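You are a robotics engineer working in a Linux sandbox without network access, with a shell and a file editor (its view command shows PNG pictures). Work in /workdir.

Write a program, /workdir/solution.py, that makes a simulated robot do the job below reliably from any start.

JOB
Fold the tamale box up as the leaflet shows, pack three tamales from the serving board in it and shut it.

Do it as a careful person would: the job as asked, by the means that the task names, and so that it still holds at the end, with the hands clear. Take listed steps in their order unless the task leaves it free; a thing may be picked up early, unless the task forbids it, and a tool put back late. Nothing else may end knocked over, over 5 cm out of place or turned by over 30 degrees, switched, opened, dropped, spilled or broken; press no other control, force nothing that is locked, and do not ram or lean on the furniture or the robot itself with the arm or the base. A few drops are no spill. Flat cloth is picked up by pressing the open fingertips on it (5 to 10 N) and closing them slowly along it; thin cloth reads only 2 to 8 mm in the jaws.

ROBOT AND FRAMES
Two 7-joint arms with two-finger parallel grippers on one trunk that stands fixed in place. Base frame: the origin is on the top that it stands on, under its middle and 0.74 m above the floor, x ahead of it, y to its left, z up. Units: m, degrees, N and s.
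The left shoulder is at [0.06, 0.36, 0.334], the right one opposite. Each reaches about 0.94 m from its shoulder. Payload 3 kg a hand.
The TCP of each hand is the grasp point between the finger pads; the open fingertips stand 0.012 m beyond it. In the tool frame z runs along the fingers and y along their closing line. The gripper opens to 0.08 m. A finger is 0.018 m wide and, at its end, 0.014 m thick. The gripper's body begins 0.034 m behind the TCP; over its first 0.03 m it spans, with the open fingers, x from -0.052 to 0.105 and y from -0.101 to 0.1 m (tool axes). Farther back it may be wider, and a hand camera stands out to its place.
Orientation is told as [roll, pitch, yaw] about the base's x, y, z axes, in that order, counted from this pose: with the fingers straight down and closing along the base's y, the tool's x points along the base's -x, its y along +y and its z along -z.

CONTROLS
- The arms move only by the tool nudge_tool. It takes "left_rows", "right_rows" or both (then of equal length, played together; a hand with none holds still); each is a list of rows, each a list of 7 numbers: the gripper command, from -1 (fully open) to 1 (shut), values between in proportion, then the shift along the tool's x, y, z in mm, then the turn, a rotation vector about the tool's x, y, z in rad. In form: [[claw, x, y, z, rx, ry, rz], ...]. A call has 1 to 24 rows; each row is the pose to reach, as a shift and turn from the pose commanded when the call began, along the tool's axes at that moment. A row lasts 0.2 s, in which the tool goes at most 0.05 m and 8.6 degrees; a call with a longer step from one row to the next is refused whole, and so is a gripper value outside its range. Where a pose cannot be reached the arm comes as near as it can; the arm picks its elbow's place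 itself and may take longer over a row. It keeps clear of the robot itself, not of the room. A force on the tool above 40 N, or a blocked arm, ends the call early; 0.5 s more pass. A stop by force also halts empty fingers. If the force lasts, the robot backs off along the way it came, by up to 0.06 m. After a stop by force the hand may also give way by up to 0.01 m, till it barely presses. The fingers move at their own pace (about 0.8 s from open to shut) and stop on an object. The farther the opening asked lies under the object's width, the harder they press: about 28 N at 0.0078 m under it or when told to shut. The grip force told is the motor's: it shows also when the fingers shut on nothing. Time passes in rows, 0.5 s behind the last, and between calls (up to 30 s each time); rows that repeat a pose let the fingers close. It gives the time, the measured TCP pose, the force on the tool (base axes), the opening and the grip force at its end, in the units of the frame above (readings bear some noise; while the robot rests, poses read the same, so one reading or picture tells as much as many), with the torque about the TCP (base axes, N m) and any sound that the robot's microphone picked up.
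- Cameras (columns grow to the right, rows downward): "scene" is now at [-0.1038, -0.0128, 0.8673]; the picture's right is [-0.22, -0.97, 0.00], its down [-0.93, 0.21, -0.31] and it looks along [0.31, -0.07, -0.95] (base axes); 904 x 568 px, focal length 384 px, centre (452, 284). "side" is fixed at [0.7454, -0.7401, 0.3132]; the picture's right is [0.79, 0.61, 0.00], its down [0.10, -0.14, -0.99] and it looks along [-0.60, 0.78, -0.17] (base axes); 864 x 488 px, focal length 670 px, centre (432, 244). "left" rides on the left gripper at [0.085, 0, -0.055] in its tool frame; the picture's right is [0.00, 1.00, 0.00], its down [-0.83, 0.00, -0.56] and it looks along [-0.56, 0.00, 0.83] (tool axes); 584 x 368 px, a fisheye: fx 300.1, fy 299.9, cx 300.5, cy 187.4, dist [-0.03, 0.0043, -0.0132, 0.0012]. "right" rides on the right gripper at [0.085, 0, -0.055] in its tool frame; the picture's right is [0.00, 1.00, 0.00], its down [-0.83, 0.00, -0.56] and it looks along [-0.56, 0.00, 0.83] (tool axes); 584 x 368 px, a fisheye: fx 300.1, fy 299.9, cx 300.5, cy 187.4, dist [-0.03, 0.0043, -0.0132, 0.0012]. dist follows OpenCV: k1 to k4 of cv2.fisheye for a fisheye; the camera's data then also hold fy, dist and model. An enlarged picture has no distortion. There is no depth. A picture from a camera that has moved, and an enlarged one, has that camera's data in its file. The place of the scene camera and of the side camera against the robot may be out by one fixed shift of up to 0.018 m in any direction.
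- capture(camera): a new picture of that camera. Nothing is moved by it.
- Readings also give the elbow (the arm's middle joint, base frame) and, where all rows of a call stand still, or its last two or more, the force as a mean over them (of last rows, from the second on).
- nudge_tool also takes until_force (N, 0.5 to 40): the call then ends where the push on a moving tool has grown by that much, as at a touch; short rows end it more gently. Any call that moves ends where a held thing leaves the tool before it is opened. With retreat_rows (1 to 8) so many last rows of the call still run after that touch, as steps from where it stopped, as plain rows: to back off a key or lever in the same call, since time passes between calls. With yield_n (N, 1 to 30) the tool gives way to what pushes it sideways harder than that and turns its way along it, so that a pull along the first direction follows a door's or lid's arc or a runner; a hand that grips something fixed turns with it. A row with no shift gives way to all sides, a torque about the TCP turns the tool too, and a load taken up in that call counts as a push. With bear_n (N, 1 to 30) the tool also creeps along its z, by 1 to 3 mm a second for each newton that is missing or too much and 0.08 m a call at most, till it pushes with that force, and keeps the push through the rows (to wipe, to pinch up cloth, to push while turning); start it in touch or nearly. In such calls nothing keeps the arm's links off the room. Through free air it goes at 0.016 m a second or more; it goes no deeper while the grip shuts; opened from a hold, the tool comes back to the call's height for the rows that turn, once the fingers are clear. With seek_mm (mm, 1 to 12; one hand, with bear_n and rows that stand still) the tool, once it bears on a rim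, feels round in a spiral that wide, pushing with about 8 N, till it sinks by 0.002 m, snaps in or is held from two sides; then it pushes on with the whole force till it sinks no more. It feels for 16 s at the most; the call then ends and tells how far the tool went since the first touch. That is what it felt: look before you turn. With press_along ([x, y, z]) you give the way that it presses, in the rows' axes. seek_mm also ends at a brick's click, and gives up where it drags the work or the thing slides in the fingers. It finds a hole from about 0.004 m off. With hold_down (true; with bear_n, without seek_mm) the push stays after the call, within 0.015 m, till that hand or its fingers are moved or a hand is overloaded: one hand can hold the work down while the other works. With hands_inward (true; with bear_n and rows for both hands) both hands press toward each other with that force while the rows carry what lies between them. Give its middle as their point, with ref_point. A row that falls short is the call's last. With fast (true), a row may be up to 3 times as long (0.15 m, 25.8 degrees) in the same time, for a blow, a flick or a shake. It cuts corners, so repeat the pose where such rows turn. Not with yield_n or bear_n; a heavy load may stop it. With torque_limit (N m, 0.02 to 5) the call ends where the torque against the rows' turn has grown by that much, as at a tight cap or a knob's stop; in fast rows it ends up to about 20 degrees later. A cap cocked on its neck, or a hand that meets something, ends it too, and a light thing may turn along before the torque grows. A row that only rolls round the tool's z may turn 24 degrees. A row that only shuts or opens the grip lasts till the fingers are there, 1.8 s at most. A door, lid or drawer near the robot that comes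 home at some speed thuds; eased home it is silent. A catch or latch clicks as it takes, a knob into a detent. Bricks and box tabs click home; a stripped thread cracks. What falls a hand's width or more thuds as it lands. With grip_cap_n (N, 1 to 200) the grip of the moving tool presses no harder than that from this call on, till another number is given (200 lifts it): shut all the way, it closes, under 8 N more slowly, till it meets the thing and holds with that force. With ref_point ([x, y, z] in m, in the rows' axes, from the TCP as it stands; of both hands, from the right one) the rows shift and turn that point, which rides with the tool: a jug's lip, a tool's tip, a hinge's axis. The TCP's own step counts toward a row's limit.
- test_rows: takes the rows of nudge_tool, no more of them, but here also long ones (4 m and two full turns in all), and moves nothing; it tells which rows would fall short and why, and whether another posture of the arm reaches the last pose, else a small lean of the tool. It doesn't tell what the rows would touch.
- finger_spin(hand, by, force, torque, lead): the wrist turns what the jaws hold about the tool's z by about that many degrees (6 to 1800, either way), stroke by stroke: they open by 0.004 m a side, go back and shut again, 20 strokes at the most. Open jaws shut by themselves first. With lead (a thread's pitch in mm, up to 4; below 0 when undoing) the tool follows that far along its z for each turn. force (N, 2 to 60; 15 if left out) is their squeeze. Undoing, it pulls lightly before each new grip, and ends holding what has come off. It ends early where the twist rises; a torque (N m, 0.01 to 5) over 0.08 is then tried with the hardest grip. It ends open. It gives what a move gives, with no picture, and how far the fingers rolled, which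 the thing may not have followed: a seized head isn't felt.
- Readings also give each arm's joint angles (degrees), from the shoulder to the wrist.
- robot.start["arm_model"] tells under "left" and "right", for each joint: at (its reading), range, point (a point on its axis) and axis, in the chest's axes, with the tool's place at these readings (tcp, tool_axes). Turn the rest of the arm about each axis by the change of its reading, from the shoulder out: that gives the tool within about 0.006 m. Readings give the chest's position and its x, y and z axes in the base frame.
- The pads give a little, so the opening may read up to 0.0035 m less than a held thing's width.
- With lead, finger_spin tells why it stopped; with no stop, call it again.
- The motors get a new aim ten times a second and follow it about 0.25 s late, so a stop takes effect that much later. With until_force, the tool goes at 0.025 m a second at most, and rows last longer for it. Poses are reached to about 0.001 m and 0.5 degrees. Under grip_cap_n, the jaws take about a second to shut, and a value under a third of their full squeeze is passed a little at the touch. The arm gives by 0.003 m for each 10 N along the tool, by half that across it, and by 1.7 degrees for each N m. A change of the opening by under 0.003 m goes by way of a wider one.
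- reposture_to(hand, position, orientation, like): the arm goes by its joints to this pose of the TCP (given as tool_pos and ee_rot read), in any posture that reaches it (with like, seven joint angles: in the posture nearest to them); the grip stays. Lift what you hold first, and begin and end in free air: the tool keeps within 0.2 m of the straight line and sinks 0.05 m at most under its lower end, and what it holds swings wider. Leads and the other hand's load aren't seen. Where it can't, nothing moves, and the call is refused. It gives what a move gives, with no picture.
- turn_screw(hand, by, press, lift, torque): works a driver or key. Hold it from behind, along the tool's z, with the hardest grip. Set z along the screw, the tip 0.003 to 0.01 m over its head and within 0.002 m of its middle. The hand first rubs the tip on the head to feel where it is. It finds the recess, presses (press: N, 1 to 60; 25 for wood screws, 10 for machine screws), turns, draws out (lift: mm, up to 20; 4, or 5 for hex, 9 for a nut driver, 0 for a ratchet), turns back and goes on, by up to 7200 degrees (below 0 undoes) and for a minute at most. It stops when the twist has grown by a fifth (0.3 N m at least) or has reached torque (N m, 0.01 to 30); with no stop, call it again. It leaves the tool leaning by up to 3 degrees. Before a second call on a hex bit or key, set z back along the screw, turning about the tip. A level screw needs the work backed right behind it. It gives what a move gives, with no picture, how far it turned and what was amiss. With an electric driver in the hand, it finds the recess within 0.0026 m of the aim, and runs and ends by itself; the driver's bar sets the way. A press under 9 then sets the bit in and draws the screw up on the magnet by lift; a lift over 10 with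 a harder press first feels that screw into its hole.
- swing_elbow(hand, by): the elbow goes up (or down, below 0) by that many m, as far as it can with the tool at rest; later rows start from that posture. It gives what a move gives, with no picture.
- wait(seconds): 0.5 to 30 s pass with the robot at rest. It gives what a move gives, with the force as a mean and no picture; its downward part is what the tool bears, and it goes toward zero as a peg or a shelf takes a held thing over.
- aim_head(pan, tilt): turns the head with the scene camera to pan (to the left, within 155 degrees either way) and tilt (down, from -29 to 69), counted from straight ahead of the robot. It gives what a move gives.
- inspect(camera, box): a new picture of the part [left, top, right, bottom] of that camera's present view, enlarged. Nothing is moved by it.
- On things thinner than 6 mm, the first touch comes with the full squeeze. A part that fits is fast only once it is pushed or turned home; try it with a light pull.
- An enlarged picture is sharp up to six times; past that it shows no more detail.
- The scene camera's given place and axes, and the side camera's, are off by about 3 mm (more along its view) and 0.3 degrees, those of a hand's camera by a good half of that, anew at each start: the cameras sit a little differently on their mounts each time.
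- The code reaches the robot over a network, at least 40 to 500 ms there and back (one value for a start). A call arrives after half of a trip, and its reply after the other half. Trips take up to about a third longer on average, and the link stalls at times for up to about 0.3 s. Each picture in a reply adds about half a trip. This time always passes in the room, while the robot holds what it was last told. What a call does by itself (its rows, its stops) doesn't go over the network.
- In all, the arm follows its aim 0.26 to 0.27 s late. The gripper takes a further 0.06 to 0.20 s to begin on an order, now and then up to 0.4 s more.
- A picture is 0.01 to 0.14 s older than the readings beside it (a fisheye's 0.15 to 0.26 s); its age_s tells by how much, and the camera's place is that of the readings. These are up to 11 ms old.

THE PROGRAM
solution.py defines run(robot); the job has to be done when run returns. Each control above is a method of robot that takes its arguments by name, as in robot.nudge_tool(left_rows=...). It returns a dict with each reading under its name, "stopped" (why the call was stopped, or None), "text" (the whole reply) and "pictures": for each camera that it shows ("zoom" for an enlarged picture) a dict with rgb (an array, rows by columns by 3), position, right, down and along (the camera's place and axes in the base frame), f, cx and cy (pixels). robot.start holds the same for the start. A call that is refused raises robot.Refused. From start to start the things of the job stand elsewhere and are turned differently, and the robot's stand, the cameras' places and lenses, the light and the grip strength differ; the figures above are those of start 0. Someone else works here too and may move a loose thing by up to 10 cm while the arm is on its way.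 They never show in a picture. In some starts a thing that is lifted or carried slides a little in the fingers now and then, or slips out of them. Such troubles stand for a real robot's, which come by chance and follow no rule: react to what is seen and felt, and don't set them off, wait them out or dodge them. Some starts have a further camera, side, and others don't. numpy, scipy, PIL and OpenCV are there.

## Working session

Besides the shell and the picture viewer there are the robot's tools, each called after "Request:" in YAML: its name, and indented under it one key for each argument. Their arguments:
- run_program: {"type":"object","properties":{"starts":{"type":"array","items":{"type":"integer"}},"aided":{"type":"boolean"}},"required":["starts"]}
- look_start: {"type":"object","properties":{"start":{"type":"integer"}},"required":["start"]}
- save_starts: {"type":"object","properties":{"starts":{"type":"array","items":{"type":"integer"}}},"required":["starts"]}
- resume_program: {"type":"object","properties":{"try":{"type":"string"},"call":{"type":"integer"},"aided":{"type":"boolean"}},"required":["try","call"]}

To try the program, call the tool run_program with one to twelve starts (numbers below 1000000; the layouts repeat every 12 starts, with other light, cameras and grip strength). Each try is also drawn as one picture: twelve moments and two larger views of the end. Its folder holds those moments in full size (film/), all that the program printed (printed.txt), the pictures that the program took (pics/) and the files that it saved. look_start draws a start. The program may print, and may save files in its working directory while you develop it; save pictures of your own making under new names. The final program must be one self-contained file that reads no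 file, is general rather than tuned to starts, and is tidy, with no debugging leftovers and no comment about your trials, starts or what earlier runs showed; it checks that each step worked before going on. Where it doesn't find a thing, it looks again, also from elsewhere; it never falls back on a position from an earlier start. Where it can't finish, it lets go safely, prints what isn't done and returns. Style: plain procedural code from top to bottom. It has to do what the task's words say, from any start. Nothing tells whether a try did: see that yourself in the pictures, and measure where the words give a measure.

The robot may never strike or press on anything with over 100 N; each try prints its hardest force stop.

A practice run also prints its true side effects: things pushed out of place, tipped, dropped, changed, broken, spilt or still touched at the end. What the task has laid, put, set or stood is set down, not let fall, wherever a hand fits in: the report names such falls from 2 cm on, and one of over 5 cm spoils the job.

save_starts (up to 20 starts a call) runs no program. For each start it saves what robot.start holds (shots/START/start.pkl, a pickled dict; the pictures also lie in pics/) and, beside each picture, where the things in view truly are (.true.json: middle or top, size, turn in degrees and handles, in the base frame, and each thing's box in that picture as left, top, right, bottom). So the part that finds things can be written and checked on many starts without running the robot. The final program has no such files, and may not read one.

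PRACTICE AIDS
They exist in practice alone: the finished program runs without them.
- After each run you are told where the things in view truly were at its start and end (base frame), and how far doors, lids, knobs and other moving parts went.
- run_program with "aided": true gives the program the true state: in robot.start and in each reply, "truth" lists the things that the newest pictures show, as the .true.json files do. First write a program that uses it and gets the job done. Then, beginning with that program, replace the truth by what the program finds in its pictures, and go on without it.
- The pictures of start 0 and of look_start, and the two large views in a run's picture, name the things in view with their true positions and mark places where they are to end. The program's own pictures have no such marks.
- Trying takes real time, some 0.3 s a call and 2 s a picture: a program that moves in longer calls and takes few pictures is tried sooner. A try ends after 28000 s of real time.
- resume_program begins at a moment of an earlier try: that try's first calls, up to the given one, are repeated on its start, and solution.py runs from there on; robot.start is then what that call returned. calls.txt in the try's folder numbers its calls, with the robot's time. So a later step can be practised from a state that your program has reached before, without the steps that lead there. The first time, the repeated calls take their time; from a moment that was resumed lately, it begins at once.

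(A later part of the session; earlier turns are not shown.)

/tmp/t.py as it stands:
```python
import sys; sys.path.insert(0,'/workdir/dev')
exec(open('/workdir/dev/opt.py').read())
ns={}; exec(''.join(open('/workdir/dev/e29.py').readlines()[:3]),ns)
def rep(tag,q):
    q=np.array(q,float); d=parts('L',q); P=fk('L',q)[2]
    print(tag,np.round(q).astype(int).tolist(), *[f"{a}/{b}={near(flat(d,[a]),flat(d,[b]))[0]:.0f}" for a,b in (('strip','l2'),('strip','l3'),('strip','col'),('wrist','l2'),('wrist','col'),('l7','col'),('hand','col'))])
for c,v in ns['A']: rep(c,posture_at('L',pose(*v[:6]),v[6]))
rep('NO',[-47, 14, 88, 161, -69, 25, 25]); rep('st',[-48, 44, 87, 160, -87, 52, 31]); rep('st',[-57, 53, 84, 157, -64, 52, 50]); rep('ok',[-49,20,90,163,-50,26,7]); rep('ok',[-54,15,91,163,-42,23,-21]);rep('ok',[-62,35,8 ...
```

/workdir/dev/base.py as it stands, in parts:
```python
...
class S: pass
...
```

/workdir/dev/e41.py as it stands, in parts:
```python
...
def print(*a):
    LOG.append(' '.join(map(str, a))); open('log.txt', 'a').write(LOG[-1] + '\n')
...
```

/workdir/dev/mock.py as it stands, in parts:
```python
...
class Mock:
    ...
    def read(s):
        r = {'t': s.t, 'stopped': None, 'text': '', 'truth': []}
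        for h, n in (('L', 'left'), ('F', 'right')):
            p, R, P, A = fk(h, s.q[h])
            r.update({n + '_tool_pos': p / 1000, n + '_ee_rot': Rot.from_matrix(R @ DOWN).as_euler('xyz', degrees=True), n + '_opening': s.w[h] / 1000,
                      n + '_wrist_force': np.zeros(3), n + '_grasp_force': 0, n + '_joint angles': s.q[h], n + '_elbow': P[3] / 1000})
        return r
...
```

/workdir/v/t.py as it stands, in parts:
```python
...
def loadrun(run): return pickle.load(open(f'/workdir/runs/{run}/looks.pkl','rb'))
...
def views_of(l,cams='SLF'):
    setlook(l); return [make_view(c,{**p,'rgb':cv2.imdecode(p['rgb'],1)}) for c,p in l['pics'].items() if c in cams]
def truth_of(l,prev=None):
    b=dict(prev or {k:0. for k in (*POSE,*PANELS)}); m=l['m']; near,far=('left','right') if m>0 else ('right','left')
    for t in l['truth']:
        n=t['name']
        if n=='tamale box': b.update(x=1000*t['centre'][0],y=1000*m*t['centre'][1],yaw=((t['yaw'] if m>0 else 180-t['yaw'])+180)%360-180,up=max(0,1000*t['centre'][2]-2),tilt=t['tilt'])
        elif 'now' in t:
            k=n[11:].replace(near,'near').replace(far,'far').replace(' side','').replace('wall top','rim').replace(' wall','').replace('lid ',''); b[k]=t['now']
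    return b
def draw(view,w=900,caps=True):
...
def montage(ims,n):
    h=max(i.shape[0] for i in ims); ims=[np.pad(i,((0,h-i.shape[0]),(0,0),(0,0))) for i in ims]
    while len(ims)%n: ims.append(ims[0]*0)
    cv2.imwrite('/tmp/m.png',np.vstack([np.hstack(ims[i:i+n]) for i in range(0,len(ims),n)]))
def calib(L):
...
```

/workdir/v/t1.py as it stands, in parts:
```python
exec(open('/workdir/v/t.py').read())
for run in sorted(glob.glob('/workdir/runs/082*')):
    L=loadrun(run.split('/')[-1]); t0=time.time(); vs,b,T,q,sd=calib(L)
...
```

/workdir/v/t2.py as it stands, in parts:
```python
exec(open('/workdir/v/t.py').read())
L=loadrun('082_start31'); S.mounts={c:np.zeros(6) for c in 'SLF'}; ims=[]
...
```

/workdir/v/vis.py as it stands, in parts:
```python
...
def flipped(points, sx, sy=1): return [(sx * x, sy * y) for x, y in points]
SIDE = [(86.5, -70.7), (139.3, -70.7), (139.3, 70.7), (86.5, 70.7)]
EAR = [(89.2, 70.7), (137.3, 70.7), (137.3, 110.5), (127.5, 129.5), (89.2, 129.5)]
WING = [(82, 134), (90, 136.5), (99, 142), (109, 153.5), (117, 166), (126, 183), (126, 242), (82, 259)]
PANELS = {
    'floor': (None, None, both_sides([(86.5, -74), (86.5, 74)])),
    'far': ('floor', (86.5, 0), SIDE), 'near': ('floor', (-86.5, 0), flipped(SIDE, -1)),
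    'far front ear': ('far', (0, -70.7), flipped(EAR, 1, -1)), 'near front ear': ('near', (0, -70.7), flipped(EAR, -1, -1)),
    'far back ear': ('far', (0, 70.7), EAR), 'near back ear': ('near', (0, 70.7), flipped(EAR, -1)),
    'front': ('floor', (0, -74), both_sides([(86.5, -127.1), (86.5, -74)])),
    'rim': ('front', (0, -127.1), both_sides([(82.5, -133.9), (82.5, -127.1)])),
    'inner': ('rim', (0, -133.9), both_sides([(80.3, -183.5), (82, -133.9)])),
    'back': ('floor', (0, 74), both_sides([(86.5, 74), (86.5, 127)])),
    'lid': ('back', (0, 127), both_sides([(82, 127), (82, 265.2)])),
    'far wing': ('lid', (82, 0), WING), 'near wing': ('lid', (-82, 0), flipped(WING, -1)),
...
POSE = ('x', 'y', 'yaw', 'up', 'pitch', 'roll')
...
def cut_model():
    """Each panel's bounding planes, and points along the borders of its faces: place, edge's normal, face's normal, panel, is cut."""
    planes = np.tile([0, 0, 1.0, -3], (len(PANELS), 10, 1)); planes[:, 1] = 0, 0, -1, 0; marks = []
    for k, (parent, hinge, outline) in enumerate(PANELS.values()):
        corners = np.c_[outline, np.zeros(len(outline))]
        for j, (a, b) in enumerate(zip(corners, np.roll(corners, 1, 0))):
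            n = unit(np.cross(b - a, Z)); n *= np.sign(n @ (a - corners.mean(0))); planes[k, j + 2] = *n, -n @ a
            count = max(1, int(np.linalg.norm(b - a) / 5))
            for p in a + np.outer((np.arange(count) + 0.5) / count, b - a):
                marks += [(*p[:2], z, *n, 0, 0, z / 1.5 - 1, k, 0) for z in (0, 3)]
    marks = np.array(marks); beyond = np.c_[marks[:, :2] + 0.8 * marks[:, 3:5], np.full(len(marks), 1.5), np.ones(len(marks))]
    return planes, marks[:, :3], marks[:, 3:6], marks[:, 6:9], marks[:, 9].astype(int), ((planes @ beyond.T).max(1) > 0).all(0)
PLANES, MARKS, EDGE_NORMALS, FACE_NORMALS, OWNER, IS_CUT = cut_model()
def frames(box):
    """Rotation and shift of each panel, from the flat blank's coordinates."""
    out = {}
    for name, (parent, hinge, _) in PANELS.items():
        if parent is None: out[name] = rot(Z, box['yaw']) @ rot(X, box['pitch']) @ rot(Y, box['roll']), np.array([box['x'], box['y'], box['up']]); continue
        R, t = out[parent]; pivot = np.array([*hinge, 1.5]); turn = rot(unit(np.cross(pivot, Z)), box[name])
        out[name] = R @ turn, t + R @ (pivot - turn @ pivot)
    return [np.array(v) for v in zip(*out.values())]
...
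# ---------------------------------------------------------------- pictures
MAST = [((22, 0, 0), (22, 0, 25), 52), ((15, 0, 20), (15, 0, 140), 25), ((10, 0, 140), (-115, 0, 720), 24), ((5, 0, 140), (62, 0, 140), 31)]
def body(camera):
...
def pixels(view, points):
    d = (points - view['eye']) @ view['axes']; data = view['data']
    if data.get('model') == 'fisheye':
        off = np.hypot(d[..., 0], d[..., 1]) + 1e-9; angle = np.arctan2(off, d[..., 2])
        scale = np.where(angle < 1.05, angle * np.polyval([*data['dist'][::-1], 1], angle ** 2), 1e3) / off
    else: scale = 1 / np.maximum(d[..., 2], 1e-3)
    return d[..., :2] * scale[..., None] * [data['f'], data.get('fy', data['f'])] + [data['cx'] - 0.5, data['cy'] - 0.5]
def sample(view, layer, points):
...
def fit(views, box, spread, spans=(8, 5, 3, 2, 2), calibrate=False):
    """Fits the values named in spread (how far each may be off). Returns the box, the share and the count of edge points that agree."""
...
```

View /tmp/m2.png

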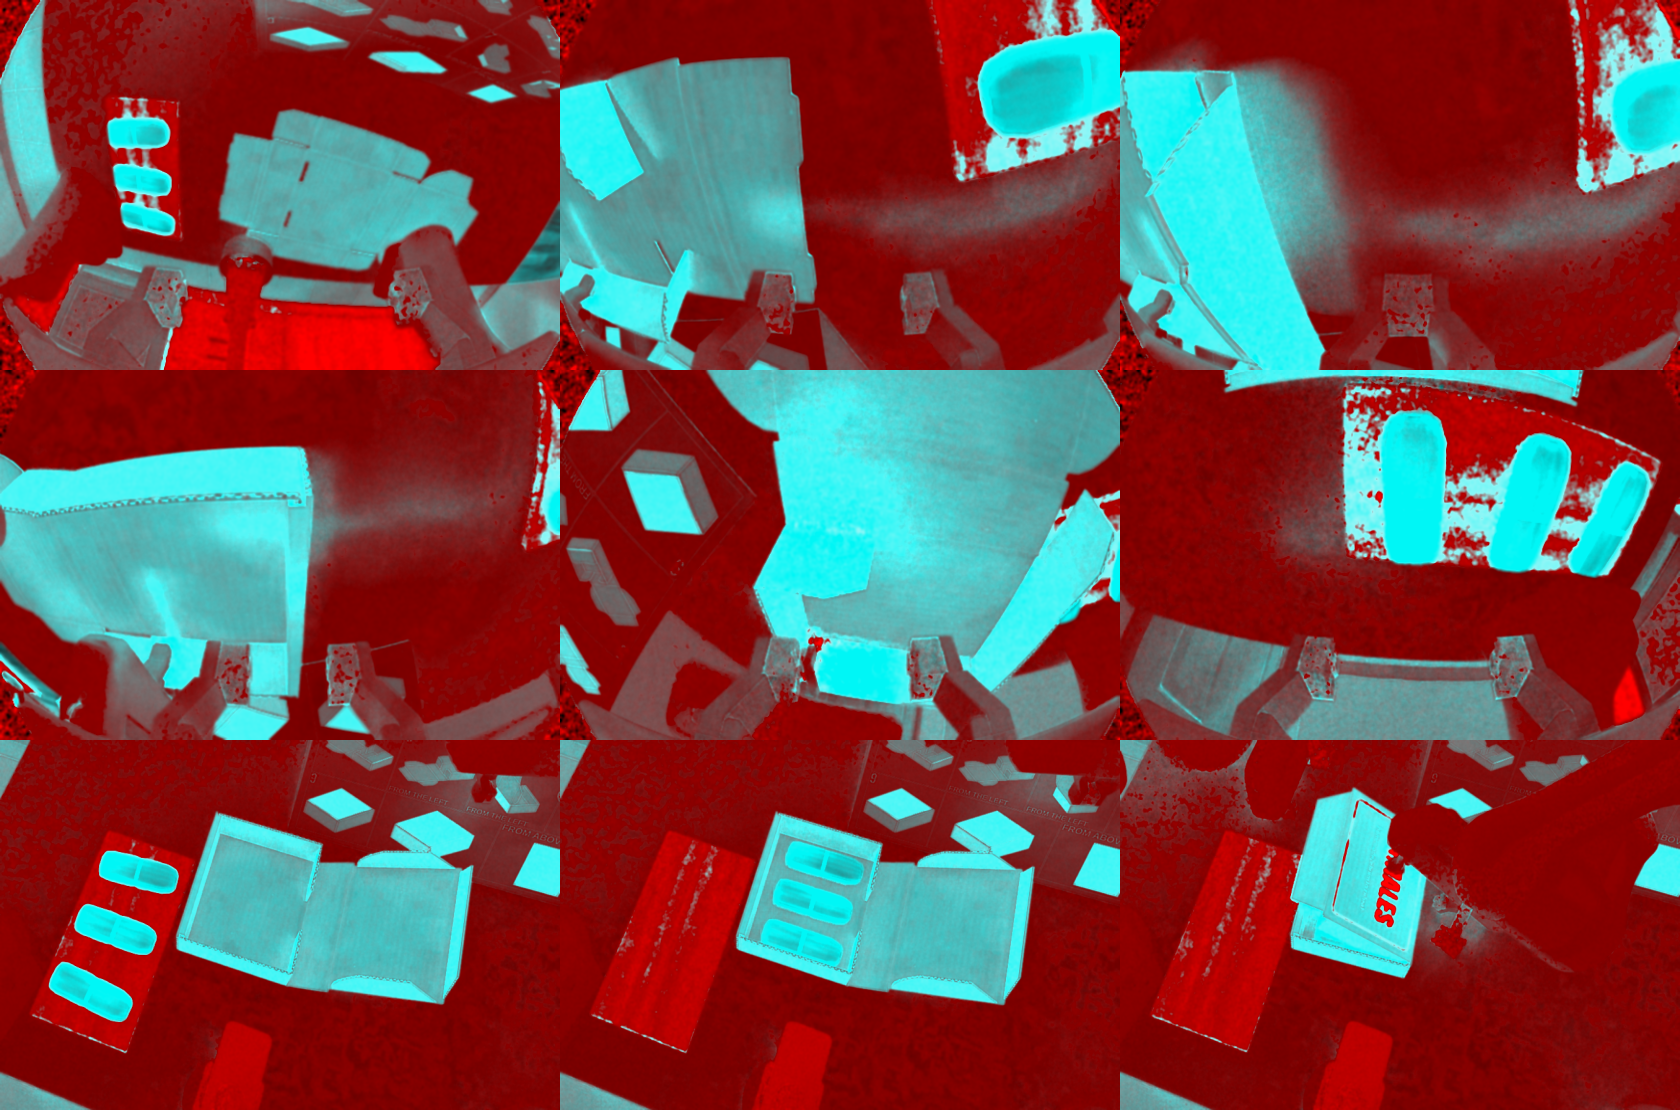

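View /tmp/m.png

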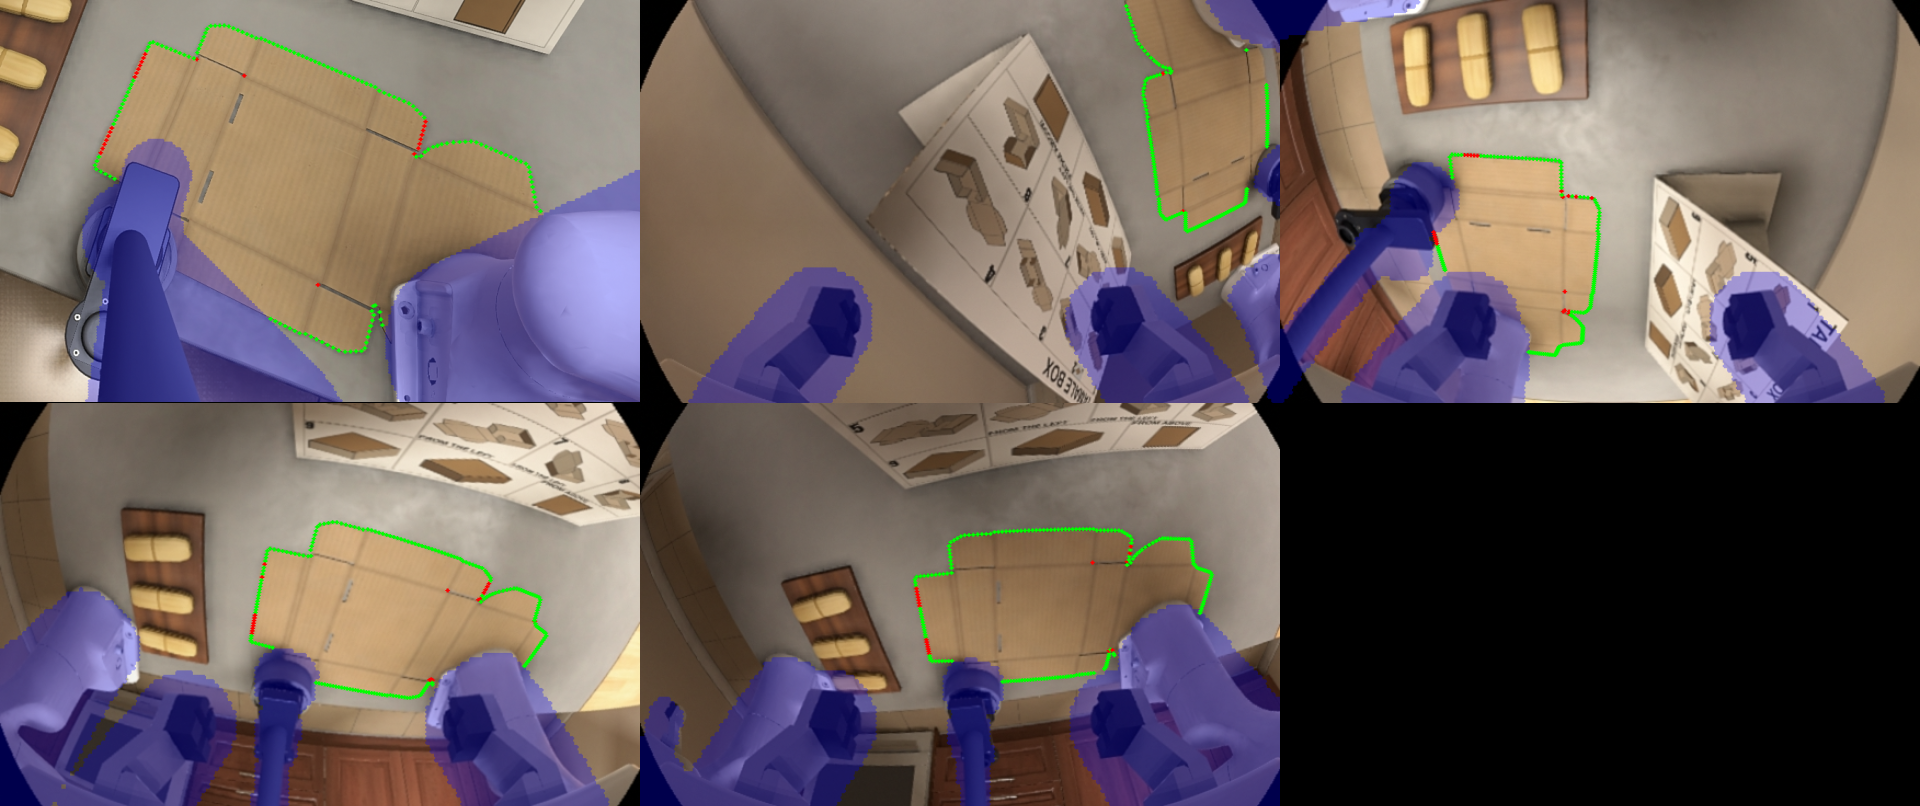

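```bash
cd /workdir/v && python3 - <<'E'
s=open('t.py').read()
s=s.replace("b[k]=t['now']\n    return b","""b[k]=t['now']; piv[k]=1000*np.array(t['pivot'])*[1,m,1]
    if 'floor' in piv and len(piv)>2:
        idx={k:i for i,k in enumerate(PANELS)}
        def res(v):
            R,t=frames({**b,**dict(zip(POSE,v))}); return np.r_[np.concatenate([(R[idx[k]]@PIV[k]+t[idx[k]]-p)*(1 if b['tilt']<1 or k in('floor','far','near','front','back') else .5) for k,p in piv.items()]),v[4:]*(30 if b['tilt']<1 else 0.02),v[3]*(30 if b['tilt']<1 and b['up']<1 else 0)]
        b.update(zip(POSE,least_squares(res,[b['x'],b['y'],b['yaw'],b['up'],0,0]).x))
    return b
PIV={k:np.array([*v,1.5]) for k,v in {'floor':(0,0),'far':(86.5,0),'near':(-86.5,0),'front':(0,-74),'back':(0,74),'rim':(0,-127.1),'inner':(0,-133.9),'lid':(0,127),'flap':(0,265.2),'far wing':(82,196.2),'near wing':(-82,196.2),'far front ear':(113.7,-70.7),'near front ear':(-113.7,-70.7),'far back ear':(113.7,70.7),'near back ear':(-113.7,70.7)}.items()}""")
s=s.replace("    for t in l['truth']:\n","    piv={}\n    for t in l['truth']:\n").replace("tilt=t['tilt'])","tilt=t['tilt']); piv['floor']=1000*np.array(t['centre'])*[1,m,1]")
open('t.py','w').write(s)
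s=open('vis.py').read()
s=s.replace("                marks += [","                if p[1] > -183 or not 27 < abs(p[0]) < 68: marks += [")
s=s.replace("((10, 0, 140), (-115, 0, 720), 24)","((10, 0, 140), (-75, 0, 520), 22)")
open('vis.py','w').write(s)
E
cat > t3.py <<'E'
exec(open('/workdir/v/t.py').read())
import collections
R=collections.defaultdict(list); E=[]; MM=[]
for run in sorted(glob.glob('/workdir/runs/082*')):
    L=loadrun(run.split('/')[-1]); vs,b,T,q,sd=calib(L); E.append([b[k]-T[k] for k in POSE[:3]]); MM.append(np.r_[S.mounts['S'],S.mounts['L']*[1,S.m*0+1,1,1,1,1],S.mounts['F']])
    for v,keep,points,out,offset,clear in S.dbg:
        for k,o,c in zip(keep,offset,clear):
            if c>.5: R[(list(PANELS)[OWNER[k]].replace('far ','').replace('near ','').replace('far','side').replace('near','side'),round(abs(EDGE_NORMALS[k,0]),2),round(EDGE_NORMALS[k,1],2)),v['camera']=='S',MARKS[k,2]].append(o)
print(np.round(E,1).T, np.mean(E,0).round(2), np.std(E,0).round(2)); print(np.mean(MM,0).round(2),np.std(MM,0).round(2))
for e in sorted({k[0] for k in R}):
    print(e,*[f"{'S' if s else 'H'}{z}:{np.median(R[e,s,z]):.1f}({len(R[e,s,z])})" for s in (1,0) for z in (0,3) if len(R[e,s,z])>8])
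E
python3 t3.py
```

```text
[[ 1.1  0.3 -0.5  0.7  1.4 -0.2 -0.2 -1.1  0.3  1.5 -0.1 -0.8]
 [-0.  -0.  -0.5 -0.9  0.2 -0.1 -2.1 -0.1 -0.9 -1.  -1.6 -1.3]
 [-0.2  0.1 -0.1  0.3 -0.2 -0.3 -0.3 -0.2 -0.1  0.2  0.2 -0.3]] [ 0.21 -0.7  -0.08] [0.8  0.7  0.19]
[ 1.41 -1.14  0.3   0.07 -0.08  0.04 -0.04 -0.76  1.26 -0.05  0.03  0.02
 -1.11 -0.68  1.45 -0.03  0.   -0.07] [9.96 7.85 6.1  0.13 0.15 0.18 1.19 0.98 0.99 0.1  0.09 0.14 1.35 0.93
 1.64 0.17 0.12 0.12]
('back', np.float64(0.0), np.float64(1.0)) S3:1.7(20) H0:0.8(9)
('back ear', np.float64(0.0), np.float64(1.0)) S3:1.6(159) H0:1.0(124) H3:0.9(368)
('back ear', np.float64(0.89), np.float64(0.46)) S0:0.4(24) S3:0.3(69) H0:0.1(84) H3:0.2(202)
('back ear', np.float64(1.0), np.float64(-0.0)) S0:0.1(84) S3:-0.2(90) H0:-0.2(263) H3:-0.1(281)
('flap', np.float64(0.0), np.float64(1.0)) S3:-0.1(49) H3:0.1(669)
('flap', np.float64(0.97), np.float64(0.24)) S3:-0.1(59) H0:0.0(198) H3:0.1(233)
('front', np.float64(0.0), np.float64(-1.0)) S3:0.1(11) H0:0.3(17) H3:1.1(18)
('front ear', np.float64(0.0), np.float64(-1.0)) S0:-0.1(35) S3:-0.1(63) H0:0.0(230) H3:-0.0(275)
('front ear', np.float64(0.89), np.float64(-0.46)) S3:-0.3(47) H0:-0.2(158) H3:-0.3(100)
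('front ear', np.float64(1.0), np.float64(0.0)) S0:-0.0(18) S3:0.0(81) H0:0.0(260) H3:0.0(219)
('inner', np.float64(0.0), np.float64(-1.0)) S0:0.1(14) S3:0.0(152) H0:0.2(207) H3:0.4(426)
('inner', np.float64(1.0), np.float64(-0.03)) S0:0.6(64) S3:1.0(108) H0:0.8(376) H3:0.5(394)
('lid', np.float64(0.0), np.float64(1.0)) H3:0.1(40)
('lid', np.float64(1.0), np.float64(-0.0)) S0:1.0(10) S3:0.3(21) H0:0.4(39) H3:0.1(27)
('rim', np.float64(1.0), np.float64(-0.0)) S3:0.9(12) H0:0.7(32) H3:0.2(32)
('side', np.float64(0.0), np.float64(-1.0))
('side', np.float64(0.0), np.float64(1.0))
('side', np.float64(1.0), np.float64(-0.0)) S0:-0.1(311) S3:-0.2(336) H0:-0.3(1068) H3:-0.2(1315)
('wing', np.float64(0.3), np.float64(-0.95)) S0:0.5(23) H0:-0.4(31) H3:-0.7(16)
('wing', np.float64(0.36), np.float64(0.93)) S3:-0.3(85) H0:-0.1(51) H3:-0.1(357)
('wing', np.float64(0.52), np.float64(-0.85)) S0:0.6(35) S3:0.6(10) H0:-0.2(77) H3:0.1(46)
('wing', np.float64(0.75), np.float64(-0.66)) S0:0.8(25) S3:0.6(36) H0:0.2(135) H3:0.8(76)
('wing', np.float64(0.84), np.float64(-0.54)) S0:0.8(13) S3:0.5(24) H0:0.3(87) H3:0.9(40)
('wing', np.float64(0.88), np.float64(-0.47)) S0:0.6(10) S3:0.4(36) H0:0.2(132) H3:0.7(24)
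('wing', np.float64(1.0), np.float64(-0.0)) S3:0.3(116) H0:0.4(422) H3:0.3(67)
```

```bash
cd /workdir/v && python3 - <<'E'
s=open('vis.py').read()
s=s.replace("139.3","139.2").replace("EAR = [(89.2, 70.7), (137.3, 70.7), (137.3, 110.5), (127.5, 129.5), (89.2, 129.5)]","def ear(end): return [(89.2, 70.7), (137.4, 70.7), (137.4, end - 20), (127.3, end), (89.2, end)]")
s=s.replace("flipped(EAR, 1, -1)","flipped(ear(129.6), 1, -1)").replace("flipped(EAR, -1, -1)","flipped(ear(129.6), -1, -1)").replace("flipped(EAR, -1)","flipped(ear(131), -1)").replace("(0, 70.7), EAR)","(0, 70.7), ear(131))")
s=s.replace("(80.3, -183.5), (82, -133.9)","(81.1, -183.8), (82.9, -133.9)").replace("(82.5, -133.9), (82.5, -127.1)","(83, -133.9), (83, -127.1)")
s=s.replace("(99, 142), (109, 153.5), (117, 166), (126, 183), (126, 242)","(99.5, 141.7), (109.6, 153.2), (117.7, 165.7), (126.5, 183), (126.5, 241.7)").replace("(82, 127), (82, 265.2)","(82.4, 127), (82.4, 265.2)")
open('vis.py','w').write(s)
E
python3 t3.py | head -6
cat > t4.py <<'E'
exec(open('/workdir/v/t.py').read())
cams=sys.argv[1]; import collections; E=collections.defaultdict(list); ims=[]
for run in sorted(glob.glob('/workdir/runs/082*')):
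    L=loadrun(run.split('/')[-1]); vs,b,T,q,sd=calib(L); n=0
    for i,l in enumerate(L[4:],4):
        T=truth_of(l,T)
        if l['tag'] not in('locate','front','astride','away'): continue
        key=(l['tag'],)+tuple(int(T[k]>v) for k,v in (('far',20),('far',55),('near',20),('front',45),('far back ear',45),('near wing',45),('far wing',45),('back',20),('back',60)))
        key=l['tag']+str(sum(key[1:]))
        vs=views_of(l,cams); g={**T,'x':T['x']+3,'y':T['y']-3,'yaw':T['yaw']+1}
        free={k:3. for k in PANELS if k!='floor' and abs(T[k])>2}
        if T['front']>85 and T['inner']>85: free={k:v for k,v in free.items() if k not in('front','far','near','inner','rim','far front ear','near front ear')}
        b,q,sd=fit(vs,g,dict(x=10,y=10,yaw=5,**free)); E[key].append([*(b[k]-T[k] for k in POSE[:3]),q])
        if run.endswith(sys.argv[2]): ims.append(draw(vs[0],480))
for k,v in E.items(): print(k,len(v),np.mean(v,0).round(2),np.std(v,0).round(2),np.abs(v).max(0).round(1)[:3],np.min(v,0)[3].round(2))
montage(ims[:16],4)
E
python3 t4.py S 14
```

```text
[[ 0.9  0.2 -0.5  0.6  1.3 -0.3 -0.3 -1.2  0.3  1.6  0.2 -0.9]
 [ 0.1 -0.1 -0.5 -0.9  0.2 -0.  -2.1 -0.2 -0.9 -1.1 -1.6 -1.4]
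 [-0.1  0.1 -0.   0.3 -0.2 -0.2 -0.2 -0.2 -0.1  0.1  0.1 -0.3]] [ 0.15 -0.71 -0.06] [0.82 0.7  0.18]
[ 2.04 -0.84  1.34  0.05 -0.02 -0.    0.18 -0.72  1.25 -0.07 -0.01  0.05
 -1.04 -0.68  1.26 -0.03  0.   -0.07] [10.03  8.    5.22  0.13  0.12  0.16  1.22  0.78  1.01  0.12  0.09  0.14
  1.36  1.02  1.68  0.17  0.11  0.11]Traceback (most recent call last):
  File "/workdir/v/t4.py", line 6, in <module>
    T=truth_of(l,T)
  File "<string>", line 25, in truth_of
    return func(*args, **kwargs)
    vector_fun = VectorFunction(
        fun_wrapped,
    ...<6 lines>...
        workers=workers
    )
    self._update_fun()
    ~~~~~~~~~~~~~~~~^^
    self.f = self.fun_wrapped(xp_copy(self.x))
             ~~~~~~~~~~~~~~~~^^^^^^^^^^^^^^^^^
    return np.atleast_1d(self.fun(x))
                         ~~~~~~~~^^^
    return self.f(x, *self.args, **self.kwargs)
           ~~~~~~^^^^^^^^^^^^^^^^^^^^^^^^^^^^^^
  File "<string>", line 24, in res
KeyError: ''
```

View /tmp/m.png

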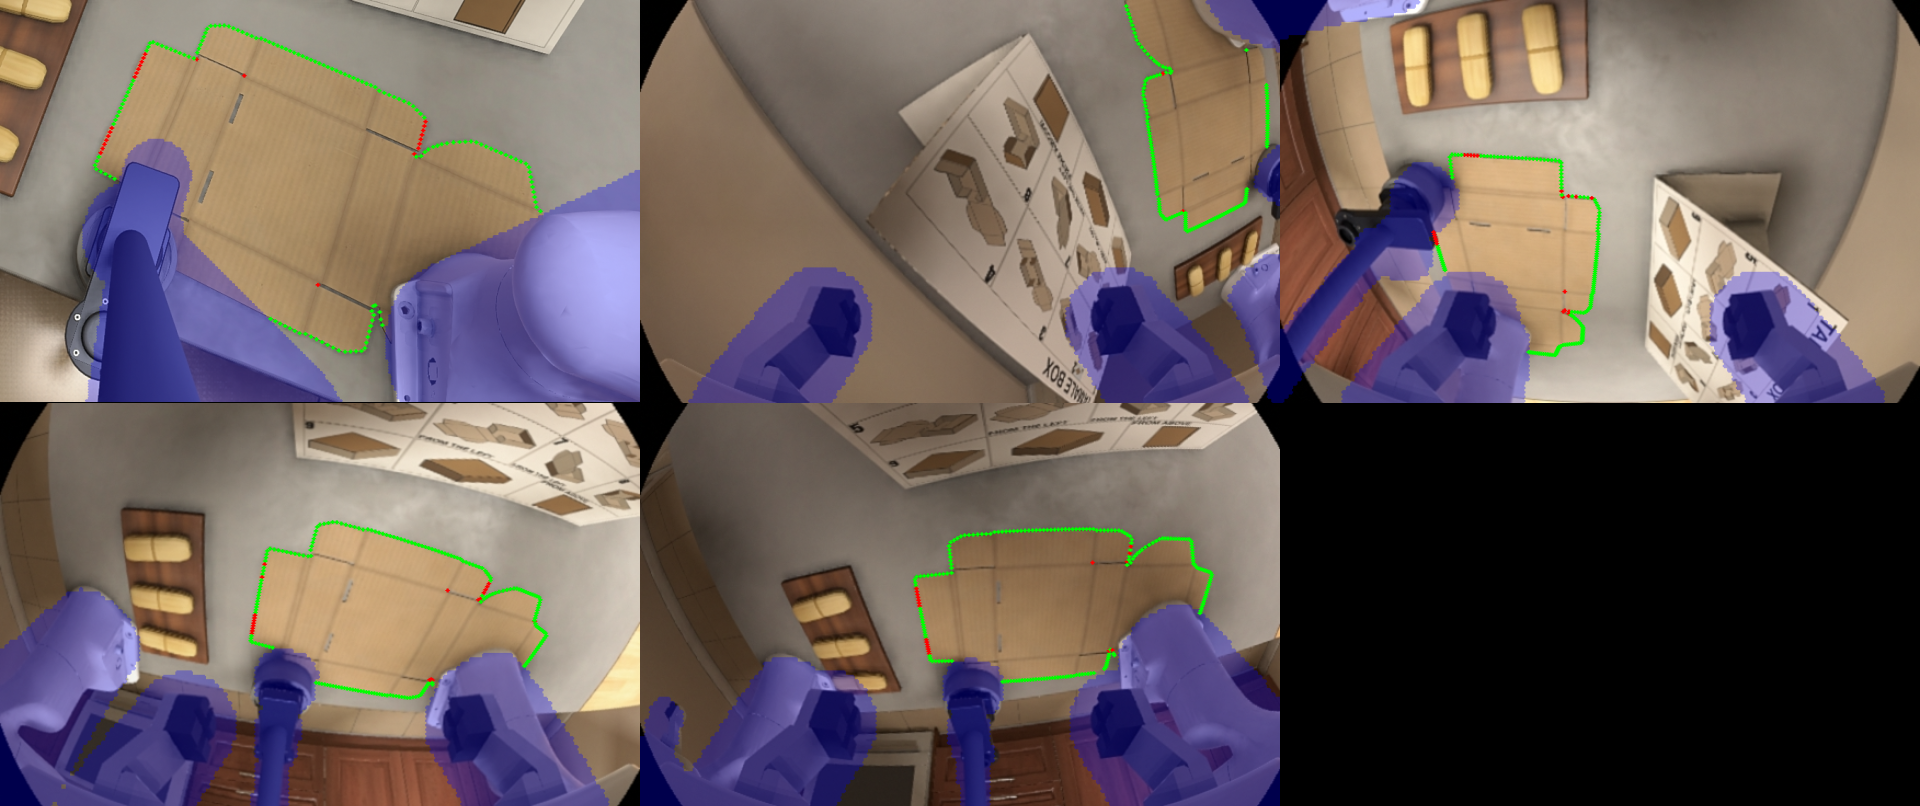

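```bash
cd /workdir/v && sed -i "s/elif 'now' in t:/elif 'now' in t and n.startswith('tamale box '):/" t.py && sed -i "s/\[data\['cx'\] - 0.5, data\['cy'\] - 0.5\]/[data['cx'], data['cy']]/" vis.py && python3 t3.py | head -6; python3 t4.py S 14
```

```text
[[ 0.9  0.2 -0.6  0.6  1.2 -0.3 -0.3 -1.2  0.2  1.6  0.2 -0.9]
 [ 0.1 -0.1 -0.6 -0.9  0.2 -0.  -2.1 -0.2 -0.9 -1.1 -1.6 -1.4]
 [-0.1  0.1 -0.   0.3 -0.2 -0.2 -0.2 -0.2 -0.1  0.1  0.1 -0.3]] [ 0.14 -0.71 -0.06] [0.82 0.7  0.18]
[ 1.91 -0.78  1.15  0.06 -0.    0.01 -0.03 -0.7   1.04 -0.02 -0.07  0.06
 -1.15 -0.75  1.1   0.   -0.08 -0.05] [10.07  8.    5.22  0.13  0.12  0.15  1.23  0.87  1.    0.15  0.08  0.15
  1.36  1.01  1.67  0.15  0.11  0.12]
locate0 43 [ 0.15 -0.62 -0.1   0.91] [0.74 0.78 0.11 0.02] [1.8 2.2 0.3] 0.85
locate1 10 [ 0.09 -0.62 -0.09  0.98] [0.73 0.67 0.11 0.  ] [1.5 1.9 0.3] 0.97
locate2 7 [ 0.22 -0.81 -0.07  0.98] [0.75 0.75 0.11 0.01] [1.2 2.2 0.2] 0.97
locate3 7 [ 0.46 -0.66 -0.05  0.9 ] [0.76 0.72 0.12 0.07] [1.8 1.9 0.2] 0.74
front3 7 [ 0.29 -0.92 -0.04  0.79] [0.72 0.83 0.12 0.08] [1.3 2.4 0.2] 0.61
locate4 7 [-0.32 -0.08 -0.1   0.96] [0.89 0.69 0.13 0.02] [1.7 1.3 0.4] 0.92
locate5 6 [-0.06  0.18 -0.14  0.97] [0.84 0.45 0.1  0.04] [1.4 0.8 0.3] 0.9
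locate6 6 [0.53 0.44 0.01 0.84] [0.67 0.54 0.23 0.04] [1.6 1.4 0.4] 0.8
locate7 4 [ 0.42  0.21 -0.09  0.99] [0.95 0.56 0.1  0.  ] [1.5 0.8 0.2] 0.98
locate8 10 [0.27 0.38 0.19 0.94] [0.85 0.6  0.07 0.04] [1.5 1.  0.3] 0.86
astride9 5 [0.73 0.18 0.31 0.92] [1.   0.71 0.08 0.1 ] [2.3 1.3 0.4] 0.72
away9 5 [0.79 0.12 0.31 0.94] [0.87 0.69 0.08 0.07] [2.1 1.1 0.4] 0.8
locate9 5 [ 0.54 -2.56 -0.78  0.61] [0.96 3.51 1.12 0.36] [1.8 7.6 2.2] 0.14
```

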